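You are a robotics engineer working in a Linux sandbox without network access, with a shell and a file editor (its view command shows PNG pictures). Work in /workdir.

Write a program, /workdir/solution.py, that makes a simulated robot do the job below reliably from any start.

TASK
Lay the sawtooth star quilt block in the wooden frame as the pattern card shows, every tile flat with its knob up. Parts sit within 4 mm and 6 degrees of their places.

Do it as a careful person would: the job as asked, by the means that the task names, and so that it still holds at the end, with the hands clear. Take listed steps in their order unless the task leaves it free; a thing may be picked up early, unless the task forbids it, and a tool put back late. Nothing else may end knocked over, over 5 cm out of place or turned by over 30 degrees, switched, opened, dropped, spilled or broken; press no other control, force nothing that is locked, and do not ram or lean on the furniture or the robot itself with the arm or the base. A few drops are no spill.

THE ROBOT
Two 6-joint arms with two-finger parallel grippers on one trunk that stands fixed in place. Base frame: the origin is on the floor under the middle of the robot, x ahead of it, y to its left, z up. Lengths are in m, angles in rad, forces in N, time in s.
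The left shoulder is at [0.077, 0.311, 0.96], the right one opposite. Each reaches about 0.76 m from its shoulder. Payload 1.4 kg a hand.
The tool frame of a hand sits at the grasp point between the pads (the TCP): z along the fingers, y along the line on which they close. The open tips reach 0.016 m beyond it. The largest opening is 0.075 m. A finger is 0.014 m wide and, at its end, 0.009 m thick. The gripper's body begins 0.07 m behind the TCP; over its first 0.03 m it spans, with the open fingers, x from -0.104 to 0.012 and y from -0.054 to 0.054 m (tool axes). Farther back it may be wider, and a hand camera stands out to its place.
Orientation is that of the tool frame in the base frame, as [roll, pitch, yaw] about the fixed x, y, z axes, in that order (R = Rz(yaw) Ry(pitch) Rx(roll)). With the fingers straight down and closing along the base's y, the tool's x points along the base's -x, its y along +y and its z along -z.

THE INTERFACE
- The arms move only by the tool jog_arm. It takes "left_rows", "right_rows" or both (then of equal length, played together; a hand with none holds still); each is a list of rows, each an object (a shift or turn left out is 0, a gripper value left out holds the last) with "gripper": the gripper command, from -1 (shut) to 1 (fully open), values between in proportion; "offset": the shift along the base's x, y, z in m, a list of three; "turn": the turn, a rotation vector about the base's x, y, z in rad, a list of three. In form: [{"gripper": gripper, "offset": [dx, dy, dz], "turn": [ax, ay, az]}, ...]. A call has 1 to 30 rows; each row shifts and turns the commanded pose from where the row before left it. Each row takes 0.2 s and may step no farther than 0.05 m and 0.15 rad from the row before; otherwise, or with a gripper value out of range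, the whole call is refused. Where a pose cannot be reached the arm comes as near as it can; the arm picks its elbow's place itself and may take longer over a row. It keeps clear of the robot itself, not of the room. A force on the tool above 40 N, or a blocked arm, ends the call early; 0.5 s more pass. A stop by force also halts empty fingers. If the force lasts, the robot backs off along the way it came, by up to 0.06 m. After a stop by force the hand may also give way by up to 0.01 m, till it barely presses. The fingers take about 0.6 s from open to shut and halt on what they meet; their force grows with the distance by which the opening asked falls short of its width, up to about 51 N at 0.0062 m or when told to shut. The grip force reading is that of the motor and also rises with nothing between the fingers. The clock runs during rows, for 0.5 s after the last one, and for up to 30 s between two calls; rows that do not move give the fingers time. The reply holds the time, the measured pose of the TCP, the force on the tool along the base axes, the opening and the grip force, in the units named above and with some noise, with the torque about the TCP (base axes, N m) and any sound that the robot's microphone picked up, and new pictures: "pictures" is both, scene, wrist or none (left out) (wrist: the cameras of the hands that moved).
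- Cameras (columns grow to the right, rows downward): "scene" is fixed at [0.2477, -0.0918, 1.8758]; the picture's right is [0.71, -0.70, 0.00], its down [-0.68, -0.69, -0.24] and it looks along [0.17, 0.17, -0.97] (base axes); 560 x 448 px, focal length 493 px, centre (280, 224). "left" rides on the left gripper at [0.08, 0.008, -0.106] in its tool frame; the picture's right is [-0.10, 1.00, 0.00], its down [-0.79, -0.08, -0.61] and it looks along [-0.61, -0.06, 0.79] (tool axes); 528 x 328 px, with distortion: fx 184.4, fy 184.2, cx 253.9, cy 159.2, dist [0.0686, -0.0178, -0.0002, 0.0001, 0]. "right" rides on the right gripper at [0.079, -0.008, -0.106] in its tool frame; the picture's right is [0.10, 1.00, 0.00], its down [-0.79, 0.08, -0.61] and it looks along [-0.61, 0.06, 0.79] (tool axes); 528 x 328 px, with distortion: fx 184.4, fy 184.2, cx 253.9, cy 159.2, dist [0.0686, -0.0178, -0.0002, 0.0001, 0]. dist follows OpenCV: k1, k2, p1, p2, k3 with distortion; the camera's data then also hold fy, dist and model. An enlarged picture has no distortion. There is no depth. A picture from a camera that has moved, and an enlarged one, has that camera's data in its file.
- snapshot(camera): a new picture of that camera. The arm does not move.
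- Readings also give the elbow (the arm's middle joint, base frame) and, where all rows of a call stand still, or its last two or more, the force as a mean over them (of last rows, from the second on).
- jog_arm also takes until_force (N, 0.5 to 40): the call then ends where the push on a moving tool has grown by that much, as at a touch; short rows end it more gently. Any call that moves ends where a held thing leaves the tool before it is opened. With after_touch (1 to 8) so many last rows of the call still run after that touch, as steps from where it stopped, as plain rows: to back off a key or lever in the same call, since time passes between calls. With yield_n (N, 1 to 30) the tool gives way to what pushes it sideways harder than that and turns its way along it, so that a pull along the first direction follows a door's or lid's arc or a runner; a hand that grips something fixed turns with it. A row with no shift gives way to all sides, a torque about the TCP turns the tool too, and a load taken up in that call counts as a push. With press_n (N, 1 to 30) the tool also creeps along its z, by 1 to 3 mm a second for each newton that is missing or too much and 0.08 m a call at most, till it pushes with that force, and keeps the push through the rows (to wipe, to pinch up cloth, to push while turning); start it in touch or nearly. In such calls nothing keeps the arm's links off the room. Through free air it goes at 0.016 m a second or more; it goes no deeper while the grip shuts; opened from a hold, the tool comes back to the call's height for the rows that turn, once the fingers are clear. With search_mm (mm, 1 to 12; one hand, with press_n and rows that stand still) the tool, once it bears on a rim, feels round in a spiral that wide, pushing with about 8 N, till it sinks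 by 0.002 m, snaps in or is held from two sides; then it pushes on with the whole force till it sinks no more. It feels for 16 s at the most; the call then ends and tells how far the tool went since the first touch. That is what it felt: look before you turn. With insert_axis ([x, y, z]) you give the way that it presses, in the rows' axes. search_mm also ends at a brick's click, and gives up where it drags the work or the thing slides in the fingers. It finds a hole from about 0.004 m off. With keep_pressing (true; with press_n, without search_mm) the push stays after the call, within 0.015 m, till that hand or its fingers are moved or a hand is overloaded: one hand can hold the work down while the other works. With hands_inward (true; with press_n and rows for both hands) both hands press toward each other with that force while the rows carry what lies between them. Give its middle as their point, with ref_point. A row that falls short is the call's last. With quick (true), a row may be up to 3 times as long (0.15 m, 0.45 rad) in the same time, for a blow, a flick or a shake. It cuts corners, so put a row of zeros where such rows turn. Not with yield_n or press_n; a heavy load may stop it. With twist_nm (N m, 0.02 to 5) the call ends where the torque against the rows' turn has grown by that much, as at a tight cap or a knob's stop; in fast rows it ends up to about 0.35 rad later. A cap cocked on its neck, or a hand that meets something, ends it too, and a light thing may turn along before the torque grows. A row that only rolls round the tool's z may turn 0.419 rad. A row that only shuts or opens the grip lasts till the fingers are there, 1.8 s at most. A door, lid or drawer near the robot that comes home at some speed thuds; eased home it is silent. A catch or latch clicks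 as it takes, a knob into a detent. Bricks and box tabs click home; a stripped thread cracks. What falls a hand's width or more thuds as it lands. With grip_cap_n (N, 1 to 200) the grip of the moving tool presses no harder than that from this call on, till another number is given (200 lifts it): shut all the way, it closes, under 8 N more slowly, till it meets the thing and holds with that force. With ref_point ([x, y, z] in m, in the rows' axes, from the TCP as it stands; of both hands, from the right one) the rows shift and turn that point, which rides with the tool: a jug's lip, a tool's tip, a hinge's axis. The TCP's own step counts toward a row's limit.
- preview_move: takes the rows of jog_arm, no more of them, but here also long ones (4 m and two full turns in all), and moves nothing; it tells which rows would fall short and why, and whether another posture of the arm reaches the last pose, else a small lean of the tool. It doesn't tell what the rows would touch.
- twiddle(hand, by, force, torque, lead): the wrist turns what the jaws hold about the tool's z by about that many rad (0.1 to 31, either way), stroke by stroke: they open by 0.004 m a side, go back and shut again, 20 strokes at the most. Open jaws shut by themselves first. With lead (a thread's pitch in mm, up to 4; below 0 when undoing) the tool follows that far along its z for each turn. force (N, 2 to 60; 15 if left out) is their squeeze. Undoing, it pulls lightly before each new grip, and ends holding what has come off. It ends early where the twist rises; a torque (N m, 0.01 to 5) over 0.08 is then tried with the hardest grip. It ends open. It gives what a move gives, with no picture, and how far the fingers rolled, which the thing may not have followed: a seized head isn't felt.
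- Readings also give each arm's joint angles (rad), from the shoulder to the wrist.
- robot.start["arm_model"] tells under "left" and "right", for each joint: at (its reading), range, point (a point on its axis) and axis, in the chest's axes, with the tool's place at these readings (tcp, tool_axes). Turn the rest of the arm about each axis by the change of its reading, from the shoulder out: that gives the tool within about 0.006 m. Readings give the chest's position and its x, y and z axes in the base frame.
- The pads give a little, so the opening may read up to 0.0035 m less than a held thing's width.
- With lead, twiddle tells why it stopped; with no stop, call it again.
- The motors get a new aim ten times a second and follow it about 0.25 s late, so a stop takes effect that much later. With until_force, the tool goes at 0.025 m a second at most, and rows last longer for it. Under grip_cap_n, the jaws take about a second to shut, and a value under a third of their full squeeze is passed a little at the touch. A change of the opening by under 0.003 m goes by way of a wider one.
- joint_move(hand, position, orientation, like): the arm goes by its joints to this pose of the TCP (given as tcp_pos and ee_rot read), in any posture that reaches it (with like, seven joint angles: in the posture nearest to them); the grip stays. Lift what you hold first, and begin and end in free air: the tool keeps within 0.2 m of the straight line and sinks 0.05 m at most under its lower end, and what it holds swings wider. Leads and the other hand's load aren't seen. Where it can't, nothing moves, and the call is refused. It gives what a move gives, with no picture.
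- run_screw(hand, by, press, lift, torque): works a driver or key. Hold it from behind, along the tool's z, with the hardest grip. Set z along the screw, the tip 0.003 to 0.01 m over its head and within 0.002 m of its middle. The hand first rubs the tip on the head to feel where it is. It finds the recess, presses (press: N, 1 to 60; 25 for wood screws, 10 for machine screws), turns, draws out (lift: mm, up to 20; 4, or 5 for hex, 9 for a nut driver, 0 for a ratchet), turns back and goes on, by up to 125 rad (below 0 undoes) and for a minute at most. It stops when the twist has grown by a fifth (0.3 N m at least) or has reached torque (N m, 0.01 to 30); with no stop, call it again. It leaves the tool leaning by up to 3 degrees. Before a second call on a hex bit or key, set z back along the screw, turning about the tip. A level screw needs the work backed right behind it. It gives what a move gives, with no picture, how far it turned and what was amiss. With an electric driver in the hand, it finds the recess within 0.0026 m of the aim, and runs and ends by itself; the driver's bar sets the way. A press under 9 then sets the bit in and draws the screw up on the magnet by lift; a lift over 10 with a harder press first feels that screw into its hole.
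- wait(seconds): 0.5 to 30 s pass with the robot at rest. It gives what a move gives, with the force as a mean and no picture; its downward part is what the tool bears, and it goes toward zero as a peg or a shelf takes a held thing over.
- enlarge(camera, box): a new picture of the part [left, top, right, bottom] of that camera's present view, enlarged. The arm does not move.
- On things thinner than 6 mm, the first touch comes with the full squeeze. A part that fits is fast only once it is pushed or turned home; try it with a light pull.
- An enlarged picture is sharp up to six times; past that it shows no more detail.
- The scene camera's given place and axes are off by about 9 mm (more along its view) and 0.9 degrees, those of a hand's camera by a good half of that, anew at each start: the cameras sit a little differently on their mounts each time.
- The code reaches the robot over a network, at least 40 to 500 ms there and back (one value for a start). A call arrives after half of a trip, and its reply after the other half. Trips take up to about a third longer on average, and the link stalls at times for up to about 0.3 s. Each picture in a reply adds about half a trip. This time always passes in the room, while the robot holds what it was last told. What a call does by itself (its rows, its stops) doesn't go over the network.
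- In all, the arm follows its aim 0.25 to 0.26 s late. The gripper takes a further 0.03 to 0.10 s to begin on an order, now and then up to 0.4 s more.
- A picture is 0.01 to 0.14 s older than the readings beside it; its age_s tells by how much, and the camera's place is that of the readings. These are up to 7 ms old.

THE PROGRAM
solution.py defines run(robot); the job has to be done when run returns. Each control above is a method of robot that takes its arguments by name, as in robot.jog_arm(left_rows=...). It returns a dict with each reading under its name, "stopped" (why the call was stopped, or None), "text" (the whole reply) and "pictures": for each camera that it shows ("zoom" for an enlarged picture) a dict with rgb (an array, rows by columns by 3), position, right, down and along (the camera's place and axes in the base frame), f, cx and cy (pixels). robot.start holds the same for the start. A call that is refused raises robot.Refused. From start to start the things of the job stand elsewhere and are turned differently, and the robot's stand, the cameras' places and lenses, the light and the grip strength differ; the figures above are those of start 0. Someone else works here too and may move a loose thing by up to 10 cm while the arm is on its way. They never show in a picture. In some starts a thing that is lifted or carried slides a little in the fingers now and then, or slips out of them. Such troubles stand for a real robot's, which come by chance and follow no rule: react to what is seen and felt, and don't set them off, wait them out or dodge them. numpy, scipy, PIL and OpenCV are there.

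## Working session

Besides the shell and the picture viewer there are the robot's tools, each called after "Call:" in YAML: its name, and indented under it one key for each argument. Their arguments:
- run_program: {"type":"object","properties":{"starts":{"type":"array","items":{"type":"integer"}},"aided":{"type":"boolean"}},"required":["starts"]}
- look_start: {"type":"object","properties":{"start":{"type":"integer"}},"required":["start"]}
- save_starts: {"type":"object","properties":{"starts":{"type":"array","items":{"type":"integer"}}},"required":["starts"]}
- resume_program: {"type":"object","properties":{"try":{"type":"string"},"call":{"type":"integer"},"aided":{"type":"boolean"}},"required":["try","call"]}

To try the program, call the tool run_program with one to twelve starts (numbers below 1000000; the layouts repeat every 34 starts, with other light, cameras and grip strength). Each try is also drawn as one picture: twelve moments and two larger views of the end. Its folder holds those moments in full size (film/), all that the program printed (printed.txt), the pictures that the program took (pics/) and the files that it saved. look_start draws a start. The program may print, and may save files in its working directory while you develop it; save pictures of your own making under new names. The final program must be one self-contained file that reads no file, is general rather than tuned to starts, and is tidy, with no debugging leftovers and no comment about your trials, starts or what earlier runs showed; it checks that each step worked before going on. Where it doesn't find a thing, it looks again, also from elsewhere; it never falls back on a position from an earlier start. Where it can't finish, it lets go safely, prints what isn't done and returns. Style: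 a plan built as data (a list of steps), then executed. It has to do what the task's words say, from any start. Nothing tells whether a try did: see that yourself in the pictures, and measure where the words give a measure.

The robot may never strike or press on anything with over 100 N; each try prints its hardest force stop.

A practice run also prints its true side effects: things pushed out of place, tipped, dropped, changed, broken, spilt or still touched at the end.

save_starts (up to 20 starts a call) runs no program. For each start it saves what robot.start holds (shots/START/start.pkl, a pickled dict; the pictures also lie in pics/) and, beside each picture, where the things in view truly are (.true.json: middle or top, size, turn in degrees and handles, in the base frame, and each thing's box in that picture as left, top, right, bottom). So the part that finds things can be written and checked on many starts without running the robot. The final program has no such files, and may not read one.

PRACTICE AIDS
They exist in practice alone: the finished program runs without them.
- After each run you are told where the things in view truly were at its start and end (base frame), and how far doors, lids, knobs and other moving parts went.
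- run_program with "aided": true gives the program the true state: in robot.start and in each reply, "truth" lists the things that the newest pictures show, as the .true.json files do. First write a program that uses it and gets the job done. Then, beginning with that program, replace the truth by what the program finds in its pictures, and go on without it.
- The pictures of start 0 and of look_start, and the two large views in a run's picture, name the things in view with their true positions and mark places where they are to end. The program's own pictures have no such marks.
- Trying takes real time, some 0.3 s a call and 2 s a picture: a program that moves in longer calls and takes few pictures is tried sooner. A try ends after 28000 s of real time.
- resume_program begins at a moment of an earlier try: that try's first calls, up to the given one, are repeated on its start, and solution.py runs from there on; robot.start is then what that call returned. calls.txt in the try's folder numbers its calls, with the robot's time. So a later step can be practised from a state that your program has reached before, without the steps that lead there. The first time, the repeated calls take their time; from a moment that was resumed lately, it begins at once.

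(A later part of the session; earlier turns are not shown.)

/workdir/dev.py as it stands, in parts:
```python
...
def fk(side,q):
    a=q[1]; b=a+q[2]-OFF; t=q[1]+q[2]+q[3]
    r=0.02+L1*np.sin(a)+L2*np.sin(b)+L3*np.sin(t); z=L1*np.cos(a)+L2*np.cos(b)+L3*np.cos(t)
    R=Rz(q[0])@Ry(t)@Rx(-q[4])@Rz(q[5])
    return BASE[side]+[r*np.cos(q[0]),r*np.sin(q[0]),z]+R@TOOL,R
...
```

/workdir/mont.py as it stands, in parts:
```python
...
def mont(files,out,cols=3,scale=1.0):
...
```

```bash
cd /workdir && ls && cat dev.py
```

```text
__pycache__
ana1.py
ana2.py
ana3.py
dev.py
geo1.py
geo2.py
kin0.py
mont.py
pics
runs
shots
solution.py
start0
truth.py
v
import numpy as np, pickle, time
from scipy.spatial.transform import Rotation as Rot
np.set_printoptions(precision=4,suppress=True,linewidth=200)
def Rz(a): return Rot.from_rotvec([0,0,a]).as_matrix()
DOWN=np.diag([-1.,1.,-1.])
class Log:
    def __init__(s,robot):
        s.r=robot; s.log=[('start',{},robot.start)]; s.last=robot.start; s.start=robot.start; s.Refused=robot.Refused
    def __getattr__(s,n):
        def f(**k):
            r=getattr(s.r,n)(**k); s.log.append((n,k,r))
            if 'left_tcp_pos' in r: s.last=r
            return r
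        return f
    def save(s): pickle.dump(s.log,open('log.pkl','wb'))
class Arm:
    def __init__(s,robot,side):
        s.r=robot; s.side=side
        s.p,s.R=s.read()
    def read(s):
        r=s.r.last
        return np.array(r[s.side+'_tcp_pos']),Rot.from_euler('xyz',r[s.side+'_ee_rot']).as_matrix()
    def go(s,p,R=None,grip=None,step=0.03,rstep=0.12,still=0,**kw):
        R=s.R if R is None else R
        d=np.array(p)-s.p; w=Rot.from_matrix(R@s.R.T).as_rotvec()
        n=max(1,int(np.ceil(max(np.linalg.norm(d)/step,np.linalg.norm(w)/rstep))))
        row={'offset':(d/n).tolist(),'turn':(w/n).tolist()}
        if grip is not None: row['gripper']=grip
        rows=[row]*n+[{}]*still
        while rows:
            r=s.r.jog_arm(**{s.side+'_rows':rows[:30]},**kw); rows=rows[30:]
        s.p,s.R=np.array(p,float),R
        return r
    def err(s):
        p,R=s.read()
        return (p-s.p)*1000, np.degrees(Rot.from_matrix(R@s.R.T).as_rotvec())

def Ry(a): return Rot.from_rotvec([0,a,0]).as_matrix()
def Rx(a): return Rot.from_rotvec([a,0,0]).as_matrix()
BASE={'left':np.array([0.06,0.3,0.96]),'right':np.array([0.06,-0.3,0.96])}
L1,L2,L3,OFF,TOOL=0.264,0.2522,0.074,0.2402,np.array([0.044,0,0.1663])
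def fk(side,q):
    a=q[1]; b=a+q[2]-OFF; t=q[1]+q[2]+q[3]
    r=0.02+L1*np.sin(a)+L2*np.sin(b)+L3*np.sin(t); z=L1*np.cos(a)+L2*np.cos(b)+L3*np.cos(t)
    R=Rz(q[0])@Ry(t)@Rx(-q[4])@Rz(q[5])
    return BASE[side]+[r*np.cos(q[0]),r*np.sin(q[0]),z]+R@TOOL,R
def ik(side,p,R):
    W=p-R@TOOL-BASE[side]; q0=np.arctan2(W[1],W[0]); M=Rz(-q0)@R
    q4=np.arcsin(M[1,2]); t=np.arctan2(M[0,2],M[2,2])%(2*np.pi); q5=np.arctan2(M[1,0],M[1,1])
    r=np.hypot(W[0],W[1])-0.02-L3*np.sin(t); z=W[2]-L3*np.cos(t)
    c=(r*r+z*z-L1*L1-L2*L2)/(2*L1*L2); e=np.arccos(np.clip(c,-1,1))
    a=np.arctan2(r,z)-np.arctan2(L2*np.sin(e),L1+L2*np.cos(e))
    return np.array([q0,a,e+OFF,t-a-e-OFF,q4,q5])
def qread(side,r):
    j=np.array(r[side+'_joint angles']); s=1 if side=='right' else -1
    return np.array([s*j[0],j[1],j[3],j[4],-s*(j[5]-np.pi/2),s*j[6]])
def pose(side,r): return np.array(r[side+'_tcp_pos']),Rot.from_euler('xyz',r[side+'_ee_rot']).as_matrix()
class JArm(Arm):
    def q(s): return ik(s.side,*s.read())
    def qc(s): return ik(s.side,s.p,s.R)
    def path(s,qs,grip=None,**kw):
        rows=[]
        for q in qs:
            p,R=fk(s.side,q); row={'offset':(p-s.p).tolist(),'turn':Rot.from_matrix(R@s.R.T).as_rotvec().tolist()}
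            if grip is not None: row['gripper']=grip
            rows.append(row); s.p,s.R=p,R
        return s.r.jog_arm(**{s.side+'_rows':rows},**kw)

BAND=np.array([0.007,0.034,0.014,0.022,0.017,0.015]); MID=np.array([0,-0.005,0,0,0,0])
LO=np.array([-2.3,-1.4,0.36,-1.47,-1.4,-1.98]); HI=np.array([2.3,2.0,2.9,1.47,1.4,1.98])
HANDPTS=np.array([[0,0,0.016],[0.095,0,-0.106],[-0.104,0.054,-0.07],[-0.104,-0.054,-0.07],[0.012,0.054,-0.07],[0.012,-0.054,-0.07]])
def lowest(side,q):
    p,R=fk(side,q); return (HANDPTS@R.T+p)[:,2].min()
def tryik(side,p,R):
    q=ik(side,np.array(p),R); p2,_=fk(side,q)
    return q if np.linalg.norm(p2-p)<1e-4 and (q>LO).all() and (q<HI).all() else None
class MArm(JArm):
    moves=None
    def sync(s,q):
        p,R=fk(s.side,q)
        s.r.joint_move(hand=s.side,position=p.tolist(),orientation=Rot.from_matrix(R).as_euler('xyz').tolist()); s.p,s.R=p,R; s.moves=[]
    def move(s,goal,floor=None,grip=None,**kw):
        q0=s.q(); u=np.linspace(0,1,60); P=q0+(goal-q0)*u[:,None]
        if floor is not None:
            za,zb=lowest(s.side,q0),lowest(s.side,goal)
            for k in range(1,59):
                want=min(floor,za+u[k]*0.5,zb+(1-u[k])*0.5)
                for _ in range(3):
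                    d=want-lowest(s.side,P[k])
                    if d>0: P[k,1]-=d/0.4
        F=[fk(s.side,q) for q in P]
        ds=[max(np.linalg.norm(a[0]-b[0])/0.034,np.linalg.norm(Rot.from_matrix(a[1]@b[1].T).as_rotvec())/0.105) for a,b in zip(F,F[1:])]
        S=np.r_[0,np.cumsum(ds)]; L=S[-1]
        v=[0.25,0.6]; n=int(np.ceil(max(L-0.85-0.5,0))); v=np.array([0.5]+[1]*n+[0.6,0.25]); t=np.cumsum(v)/v.sum()*L
        Q=np.array([np.interp(t,S,P[:,j]) for j in range(6)]).T
        d=np.diff(np.vstack([q0,Q]),axis=0); A=Q+MID+BAND*np.clip(d/0.0003,-1,1)
        A=np.vstack([A,A[-1]])
        out=[]; prev=s.qc()
        for a in A:
            pa,Ra=fk(s.side,prev); pb,Rb=fk(s.side,a)
            m=int(max(np.linalg.norm(pa-pb)/0.049,np.linalg.norm(Rot.from_matrix(Ra@Rb.T).as_rotvec())/0.147))+1
            out+=[prev+(a-prev)*(i+1)/m for i in range(m)]; prev=a
        while out:
            r=s.path(out[:30],grip=grip,**kw); out=out[30:]
        s.moves.append(dict(q0=q0,goal=goal,last=d[-1],aim=s.qc(),q=s.q(),stopped=r['stopped'],side=s.side))
        return r
    def relax(s,**kw): return s.path([s.q()+MID],**kw)
def rest(side):
    return np.array([0.6 if side=='left' else -0.6,0.1,1.75,1.29,0,0])
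def toolR(heading,tilt): return Rz(heading)@Ry(-tilt)@DOWN
```

```bash
cd /workdir && cat solution.py && cat geo2.py && cat truth.py mont.py && ls runs
```

```text
import sys; sys.path.insert(0,'/workdir')
from dev import *
def run(robot):
    robot=Log(robot); data=[]
    t0=time.time()
    rng=np.random.default_rng(int(abs(robot.start['left_tcp_pos'][1])*1e4))
    truth=robot.start['truth']; fr=np.array(truth[0]['centre'])
    arms={s:MArm(robot,s) for s in ('left','right')}
    for s in arms: arms[s].sync(rest(s))
    def shot(a,tag,box,**kw):
        r=robot.enlarge(camera=a.side,box=box)
        data.append(dict(tag=tag,side=a.side,q=a.q(),pic=r['pictures']['zoom'],width=robot.last[a.side+'_gripper_width'],last=a.moves[-1]['last'],**kw))
    r=robot.snapshot(camera='scene'); data.append(dict(tag='scene',pic=r['pictures']['scene']))
    for side,a in arms.items():
        sg=1 if side=='left' else -1
        for az,tilt in ((0.25,0.35),(-0.45,0.35)):
            q=ik(side,BASE[side]+Rz(sg*az)@[0.36,0,0.0],toolR(sg*az,tilt))
            a.move(q,grip=1); a.relax(); shot(a,'survey',[0,0,528,328])
        shot(a,'open',[134,60,374,210])
        a.relax(grip=-1); a.relax(); shot(a,'shut',[134,60,374,210])
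        n=0
        for _ in range(3000):
            p=fr+[*rng.uniform(-0.07,0.07,2),rng.choice([0.06,0.07,0.09,0.15])]
            az=np.arctan2(*(p-BASE[side])[1::-1]); R=toolR(az+rng.uniform(-1.9,1.9),rng.uniform(-0.15,0.65))
            q=tryik(side,p,R)
            if q is None: continue
            a.move(q,floor=0.81,grip=-0.63); a.relax(); shot(a,'frame',[104,10,404,196]); n+=1
            if n==9: break
        T=[t for t in truth if 'tile' in t['name'] and (t['centre'][1]>0)==(sg>0)]
        T.sort(key=lambda t:-t['tilt']+rng.uniform(0,20))
        for t in T[:5]:
            for _ in range(2000):
                p=np.array(t['centre'])+[0,0,0.065]
                az=np.arctan2(*(p-BASE[side])[1::-1]); R=toolR(az+rng.uniform(-1.9,1.9),rng.uniform(-0.1,0.1+_*0.001))
                q=tryik(side,p,R)
                if q is not None and lowest(side,q)>0.79: break
            else: continue
            a.move(q,floor=0.82,grip=-0.1); a.relax(); shot(a,'tile',[154,30,354,154],truth=t)
        a.move(rest(side),floor=0.85)
    pickle.dump(dict(data=data,truth=truth,moves=arms['left'].moves+arms['right'].moves),open('data.pkl','wb'))
    print(t0,time.time()-t0,[m['stopped'] for a in arms.values() for m in a.moves if m['stopped']])
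from dev import *
import cv2
from scipy.optimize import least_squares
from scipy.ndimage import map_coordinates
from mont import mont
log=pickle.load(open('runs/004_start0/log.pkl','rb'))
pics=[r['pictures']['zoom'] for n,k,r in log if n=='enlarge'][:7]
pics.append(pickle.load(open('runs/003_start0/out.pkl','rb'))[0]['pictures']['zoom'])
F0=np.array([0.42,0.06,0.748])
names='c zc a zf rd rt rs hw fs dcx dcy b2'.split()
g0=np.array([0.0445,0.009,0.0915,0.003,0.19,0.46,0.296,0.055,1,0,0,0.108])
def model(g):
    c,zc,a,zf,rd,rt,rs,hw=g[:8]; E=[]
    def seg(A,B,n,kind,face=None):
        A=np.array(A);B=np.array(B)
        for t in np.linspace(0.08,0.92,n): E.append((A+(B-A)*t,(B-A)/np.linalg.norm(B-A),kind,face))
    for k in range(4):
        R=Rz(k*np.pi/2); nrm=R@[1,0,0]
        seg(R@[c,-c,zc],R@[c,c,zc],20,'plate')
        seg(R@[a,-a,.015],R@[a,a,.015],30,'in')
        seg(R@[a,-a,zf],R@[a,a,zf],30,'foot',-nrm)
        seg(R@[.108,-.108,.015],R@[.108,.108,.015],30,'out',-nrm)
        seg(R@[g[11],-.108,0],R@[g[11],.108,0],30,'base',nrm)
    for k in range(16):
        R=Rz(k*np.pi/8); w=2*c
        for s in (1,-1): seg(R@[rs*w,s*hw*w,zc],R@[rt*w,0,zc],4,'petal')
        for u in (0,):
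            R=Rz(k*np.pi/8+u); E.append((R@[rd*w,0,zc],R@[0,1,0],'disc',None))
    return np.array([e[0] for e in E]),np.array([e[1] for e in E]),np.array([e[2] for e in E]),[e[3] for e in E]
def proj(X,pose,p,g):
    Y=Rot.from_rotvec(pose[:3]).apply(X)+pose[3:]
    w=p['rgb'].shape[1]==528
    fs=g[8] if w else 1
    k=p['f']/330 if w else 0
    return Y[:,:2]/Y[:,2:]*p['f']*fs+[p['cx']+g[9]*k-.5,p['cy']+g[10]*k-.5]
def measure(p,pose,g,L):
    X,T,K,Fc=model(g); u=proj(X,pose,p,g); t=proj(X+T*1e-4,pose,p,g)-u; t/=np.linalg.norm(t,axis=1)[:,None]; n=t[:,::-1]*[1,-1]
    cam=-Rot.from_rotvec(pose[:3]).inv().apply(pose[3:])
    vis=np.array([f is None or (cam-x)@f>0.02 for x,f in zip(X,Fc)])
    s=np.arange(-L,L+.01,.25); q=u[:,None]+n[:,None]*s[None,:,None]
    im=cv2.GaussianBlur(p['rgb'].astype(np.float32),(0,0),0.7)
    pr=np.stack([map_coordinates(im[...,c],[q[...,1],q[...,0]],order=3,mode='nearest') for c in range(3)],-1)
    G=np.linalg.norm(pr[:,2:]-pr[:,:-2],axis=2); j=G.argmax(1); 
    H,W=im.shape[:2]
    ok=vis&(j>0)&(j<G.shape[1]-1)&(u[:,0]>3)&(u[:,1]>3)&(u[:,0]<W-4)&(u[:,1]<H-4)&(G.max(1)>3)
    j=np.clip(j,1,G.shape[1]-2); i=np.arange(len(j)); a,b,c=G[i,j-1],G[i,j],G[i,j+1]
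    d=s[j+1]+.25*.5*(a-c)/np.minimum(a-2*b+c,-1e-6)
    return np.flatnonzero(ok),(u+n*d[:,None])[ok],n[ok],K[ok]
poses=[];read=[]
for p in pics:
    R=np.array([p['right'],p['down'],p['along']]); R=Rot.from_matrix(R); pose=np.r_[R.as_rotvec(),R.apply(F0-p['position'])]; read.append(pose.copy())
    # start from the dark disc
    im=p['rgb']; m=(im[...,2]>150)&(im[...,0]>200)
    best=None
    X,T,K,_=model(g0)
    white=cv2.GaussianBlur(im[...,2].astype(np.float32),(0,0),2); gm=np.hypot(cv2.Sobel(white,-1,1,0),cv2.Sobel(white,-1,0,1))
    sel=(K=='plate')|(K=='petal')
    for sc in (.94,.97,1,1.03,1.06):
      for ro in (-.04,-.02,0,.02,.04):
        q=np.r_[(Rot.from_rotvec([0,0,ro])*R).as_rotvec(),pose[3:]*sc]; u=proj(X[sel],q,p,g0)
        D=np.mgrid[-40:41:2,-40:41:2].reshape(2,-1).T
        v=(u[None]+D[:,None]).round().astype(int); sco=gm[np.clip(v[...,1],0,im.shape[0]-1),np.clip(v[...,0],0,im.shape[1]-1)].sum(1)
        if best is None or sco.max()>best[0]: best=(sco.max(),q,u+D[sco.argmax()])
    pose=least_squares(lambda q:(proj(X[sel],q,p,g0)-best[2]).ravel(),best[1]).x
    for L,kinds in ((6,2),(4,2),(3,2),(2,2)):
        i,u,n,K2=measure(p,pose,g0,L); k=np.isin(K2,['plate','petal','disc'])
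        pose=least_squares(lambda q:((proj(X[i[k]],q,p,g0)-u[k])*n[k]).sum(1),pose,loss='cauchy',f_scale=.5).x
    poses.append(pose)

SC=np.array([.01,.01,.01,.01,1,1,1,1,1,10,10,.01])
def bundle(g,poses,free,Ls):
  for L in Ls:
    M=[measure(p,q,g,L) for p,q in zip(pics,poses)]
    nf=len(free)
    def full(x):
        gg=g.copy(); gg[free]=x[:nf]*SC[free]; return gg
    def res(x):
        gg=full(x); X=model(gg)[0]
        return np.concatenate([((proj(X[i],x[nf+6*j:nf+6+6*j],p,gg)-u)*n).sum(1) for j,(p,(i,u,n,K)) in enumerate(zip(pics,M))])
    r=least_squares(res,np.r_[(g/SC)[free],np.concatenate(poses)],loss='cauchy',f_scale=.3,max_nfev=15)
    g=full(r.x); poses=list(r.x[nf:].reshape(-1,6))
  print(dict(zip(names,g.round(5).tolist())),np.median(abs(r.fun)),r.cost)
  K=np.concatenate([m[3] for m in M])
  print([(str(k),int((K==k).sum()),float(np.median(r.fun[K==k]).round(3)),float(np.median(abs(r.fun[K==k])).round(3))) for k in sorted(set(K))])
  return g,poses
g,poses=bundle(g0.copy(),poses,[0,1,2,3,4,5,7],(4,3,2,2,1.5,1.5))
for p,a,b in zip(pics,poses,read):
    Ra,Rb=Rot.from_rotvec(a[:3]),Rot.from_rotvec(b[:3])
    print('cam true-read mm',(-Ra.inv().apply(a[3:])+Rb.inv().apply(b[3:]))*1000,'deg',np.degrees((Ra.inv()*Rb).as_rotvec()))
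ims=[]
for j in (2,5):
    im=cv2.resize(pics[j]['rgb'][...,::-1],None,fx=3,fy=3,interpolation=cv2.INTER_CUBIC)
    for u in proj(model(g)[0],poses[j],pics[j],g): cv2.circle(im,tuple(np.round(u*3+1).astype(int).tolist()),1,(0,255,0),-1)
    ims.append(im)
mont(ims,'v/a.png',1)
bundle(g,poses,[0,1,2,3,4,5,7,8],(1.5,1.5))
bundle(g,poses,[0,1,2,3,4,5,7,8,9,10],(1.5,1.5))
import json,pickle,numpy as np
def things(i):
    th={}
    for c in ['scene','left','right']:
        for t in json.load(open(f'/workdir/shots/{i}/pics/000_{c}.true.json'))['things']:
            th[(t['name'],tuple(t['centre']))]=t
    return list(th.values())
def start(i): return pickle.load(open(f'/workdir/shots/{i}/start.pkl','rb'))
import sys,cv2,numpy as np
def mont(files,out,cols=3,scale=1.0):
    ims=[cv2.imread(f) if isinstance(f,str) else f for f in files]
    ims=[cv2.resize(i,None,fx=scale,fy=scale,interpolation=cv2.INTER_CUBIC if scale>1 else cv2.INTER_AREA) for i in ims]
    H=max(i.shape[0] for i in ims);W=max(i.shape[1] for i in ims)
    rows=(len(ims)+cols-1)//cols
    M=np.zeros((rows*H,cols*W,3),np.uint8)
    for k,i in enumerate(ims):
        M[k//cols*H:k//cols*H+i.shape[0],k%cols*W:k%cols*W+i.shape[1]]=i
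        if isinstance(files[k],str): cv2.putText(M,files[k].split('/')[-1][:-4],(k%cols*W+3,k//cols*H+14),0,0.5,(0,0,255),1)
    cv2.imwrite(out,M)
if __name__=='__main__':
    mont(sys.argv[3:],'v/a.png',int(sys.argv[1]),float(sys.argv[2]))
003_start0
004_start0
005_start0
006_start1
006_start2
006_start4
007_start0
007_start15
007_start21
007_start26
007_start3
007_start32
```

```bash
cd /workdir && cat > t1.py <<'E'
from dev import *
import cv2
from mont import mont
for s in (0,3,15):
    D=pickle.load(open(f'runs/007_start{s}/data.pkl','rb'))
    print(s,[d['tag'][0] for d in D['data']])
D=pickle.load(open(f'runs/007_start3/data.pkl','rb'))
ims=[d['pic']['rgb'][...,::-1].copy() for d in D['data'] if d['tag']!='scene'][:18]
mont(ims,'v/a.png',3)
for t in D['truth']: print(t)
E
python3 t1.py
```

```text
0 ['s', 's', 's', 'o', 's', 'f', 'f', 'f', 'f', 'f', 'f', 'f', 'f', 'f', 't', 't', 't', 't', 't', 's', 's', 'o', 's', 'f', 'f', 'f', 'f', 'f', 'f', 'f', 'f', 'f', 't', 't', 't', 't', 't']
3 ['s', 's', 's', 'o', 's', 'f', 'f', 'f', 'f', 'f', 'f', 'f', 'f', 'f', 't', 't', 't', 't', 't', 's', 's', 'o', 's', 'f', 'f', 'f', 'f', 'f', 'f', 'f', 'f', 'f', 't', 't', 't', 't', 't']
15 ['s', 's', 's', 'o', 's', 'f', 'f', 'f', 'f', 'f', 'f', 'f', 'f', 'f', 't', 't', 't', 't', 't', 's', 's', 'o', 's', 'f', 'f', 'f', 'f', 'f', 'f', 'f', 'f', 'f', 't', 't', 't', 't', 't']
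{'name': 'quilt block frame', 'centre': [0.42, 0.01, 0.755], 'size': [0.216, 0.216, 0.015], 'yaw': -90.0, 'tilt': 0, 'foot_top_z': [0.748, 0.763]}
{'name': 'square tile', 'centre': [0.394, 0.272, 0.76], 'size': [0.044, 0.044, 0.024], 'yaw': -165.0, 'tilt': 0, 'foot_top_z': [0.748, 0.772]}
{'name': 'square tile', 'centre': [0.461, -0.265, 0.76], 'size': [0.044, 0.044, 0.024], 'yaw': -90.0, 'tilt': 0, 'foot_top_z': [0.748, 0.772]}
{'name': 'square tile', 'centre': [0.474, 0.374, 0.756], 'size': [0.044, 0.044, 0.024], 'yaw': 69.0, 'tilt': 9, 'foot_top_z': [0.74, 0.773]}
{'name': 'square tile', 'centre': [0.662, -0.321, 0.752], 'size': [0.044, 0.044, 0.024], 'yaw': 21.0, 'tilt': 0, 'foot_top_z': [0.74, 0.764]}
{'name': 'large triangle tile', 'centre': [0.605, 0.082, 0.759], 'size': [0.088, 0.044, 0.024], 'yaw': -178.0, 'tilt': 10, 'foot_top_z': [0.739, 0.779]}
{'name': 'large triangle tile', 'centre': [0.257, -0.213, 0.755], 'size': [0.088, 0.044, 0.024], 'yaw': 132.0, 'tilt': 13, 'foot_top_z': [0.733, 0.777]}
{'name': 'large triangle tile', 'centre': [0.64, 0.201, 0.752], 'size': [0.088, 0.044, 0.024], 'yaw': 110.0, 'tilt': 0, 'foot_top_z': [0.74, 0.764]}
{'name': 'large triangle tile', 'centre': [0.551, -0.265, 0.76], 'size': [0.088, 0.044, 0.024], 'yaw': 94.0, 'tilt': 0, 'foot_top_z': [0.748, 0.772]}
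{'name': 'small triangle tile', 'centre': [0.364, 0.38, 0.752], 'size': [0.044, 0.044, 0.024], 'yaw': 65.0, 'tilt': 0, 'foot_top_z': [0.74, 0.764]}
{'name': 'small triangle tile', 'centre': [0.394, -0.202, 0.76], 'size': [0.044, 0.044, 0.024], 'yaw': -17.0, 'tilt': 0, 'foot_top_z': [0.748, 0.772]}
{'name': 'small triangle tile', 'centre': [0.297, 0.32, 0.76], 'size': [0.044, 0.044, 0.024], 'yaw': 96.0, 'tilt': 0, 'foot_top_z': [0.748, 0.772]}
{'name': 'small triangle tile', 'centre': [0.481, -0.345, 0.755], 'size': [0.044, 0.044, 0.024], 'yaw': -21.0, 'tilt': 22, 'foot_top_z': [0.733, 0.777]}
{'name': 'small triangle tile', 'centre': [0.525, -0.171, 0.76], 'size': [0.044, 0.044, 0.024], 'yaw': 112.0, 'tilt': 0, 'foot_top_z': [0.748, 0.772]}
{'name': 'small triangle tile', 'centre': [0.568, 0.376, 0.752], 'size': [0.044, 0.044, 0.024], 'yaw': 175.0, 'tilt': 0, 'foot_top_z': [0.74, 0.764]}
{'name': 'small triangle tile', 'centre': [0.651, -0.191, 0.752], 'size': [0.044, 0.044, 0.024], 'yaw': 126.0, 'tilt': 0, 'foot_top_z': [0.74, 0.764]}
```

View /workdir/v/a.png

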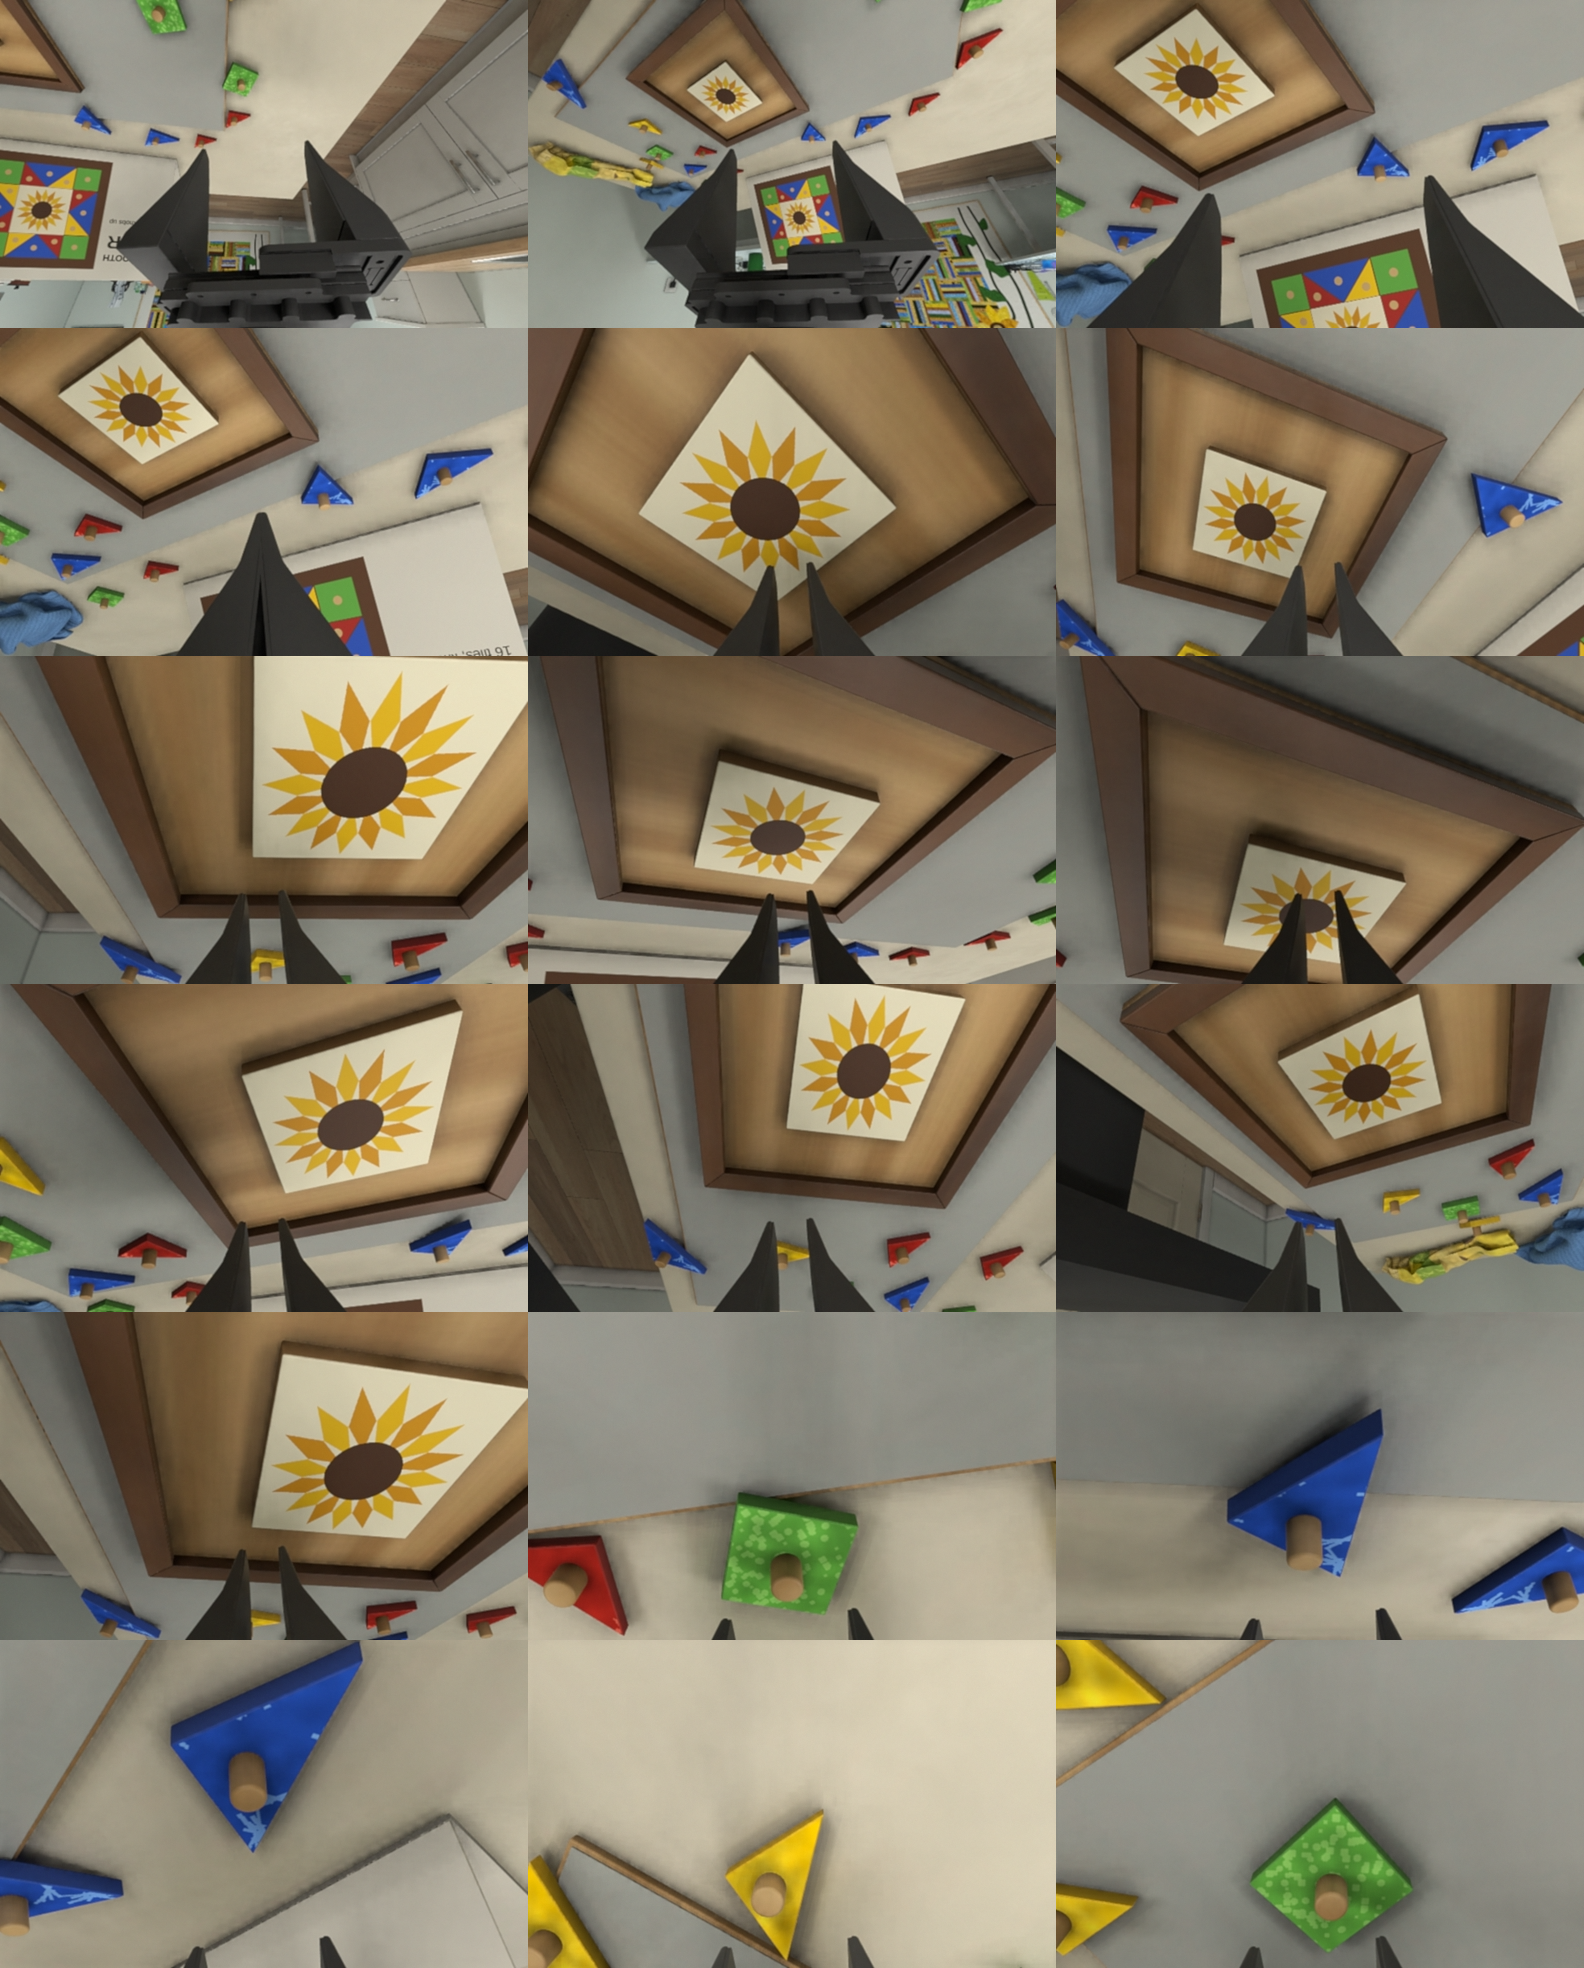

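```bash
cd /workdir && cat > t1.py <<'E'
from dev import *
import cv2
from mont import mont
ims=[]
for s in (0,15,32):
  D=pickle.load(open(f'runs/007_start{s}/data.pkl','rb'))
  for d in D['data']:
    if d['tag'] in('open','shut') and (d['side']=='left')==(s!=15):
        p=d['pic']; T,R=fk(d['side'],d['q']); C=np.array([p['right'],p['down'],p['along']])
        im=cv2.resize(p['rgb'][...,::-1],None,fx=4,fy=4,interpolation=cv2.INTER_CUBIC)
        w=d['width']/2
        print(s,d['side'],d['tag'],w*2,p['f'],p['cx'],p['cy'],R.T@(p['position']-T))
        U=[]
        for sg in (1,-1):
            X=np.array([[x,sg*w,z] for x in (-.007,.007) for z in (0,.016)])@R.T+T
            Y=(X-p['position'])@C.T; u=Y[:,:2]/Y[:,2:]*p['f']+[p['cx'],p['cy']]
            for v in u: cv2.circle(im,tuple((v*4).round().astype(int).tolist()),3,(0,0,255),-1)
            U.append(u.mean(0))
        for u in (U if d['tag']=='open' else U[:1]):
            x,y=(u*4).astype(int); ims.append(im[max(y-200,0):y+200,max(x-200,0):x+200])
mont(ims,'v/a.png',3)
E
python3 t1.py
```

```text
0 left open 0.0751 408.6 263.7 216.1 [ 0.0786  0.0076 -0.1074]
0 left shut 0.0 408.6 263.7 216.1 [ 0.0787  0.0079 -0.1074]
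15 right open 0.0751 408.6 263.7 216.1 [ 0.0799 -0.0067 -0.1071]
15 right shut 0.0 408.6 263.7 216.1 [ 0.08   -0.0067 -0.1072]
32 left open 0.0754 408.6 263.7 216.1 [ 0.0794  0.0075 -0.1076]
32 left shut 0.0 408.6 263.7 216.1 [ 0.0793  0.0073 -0.1077]
```

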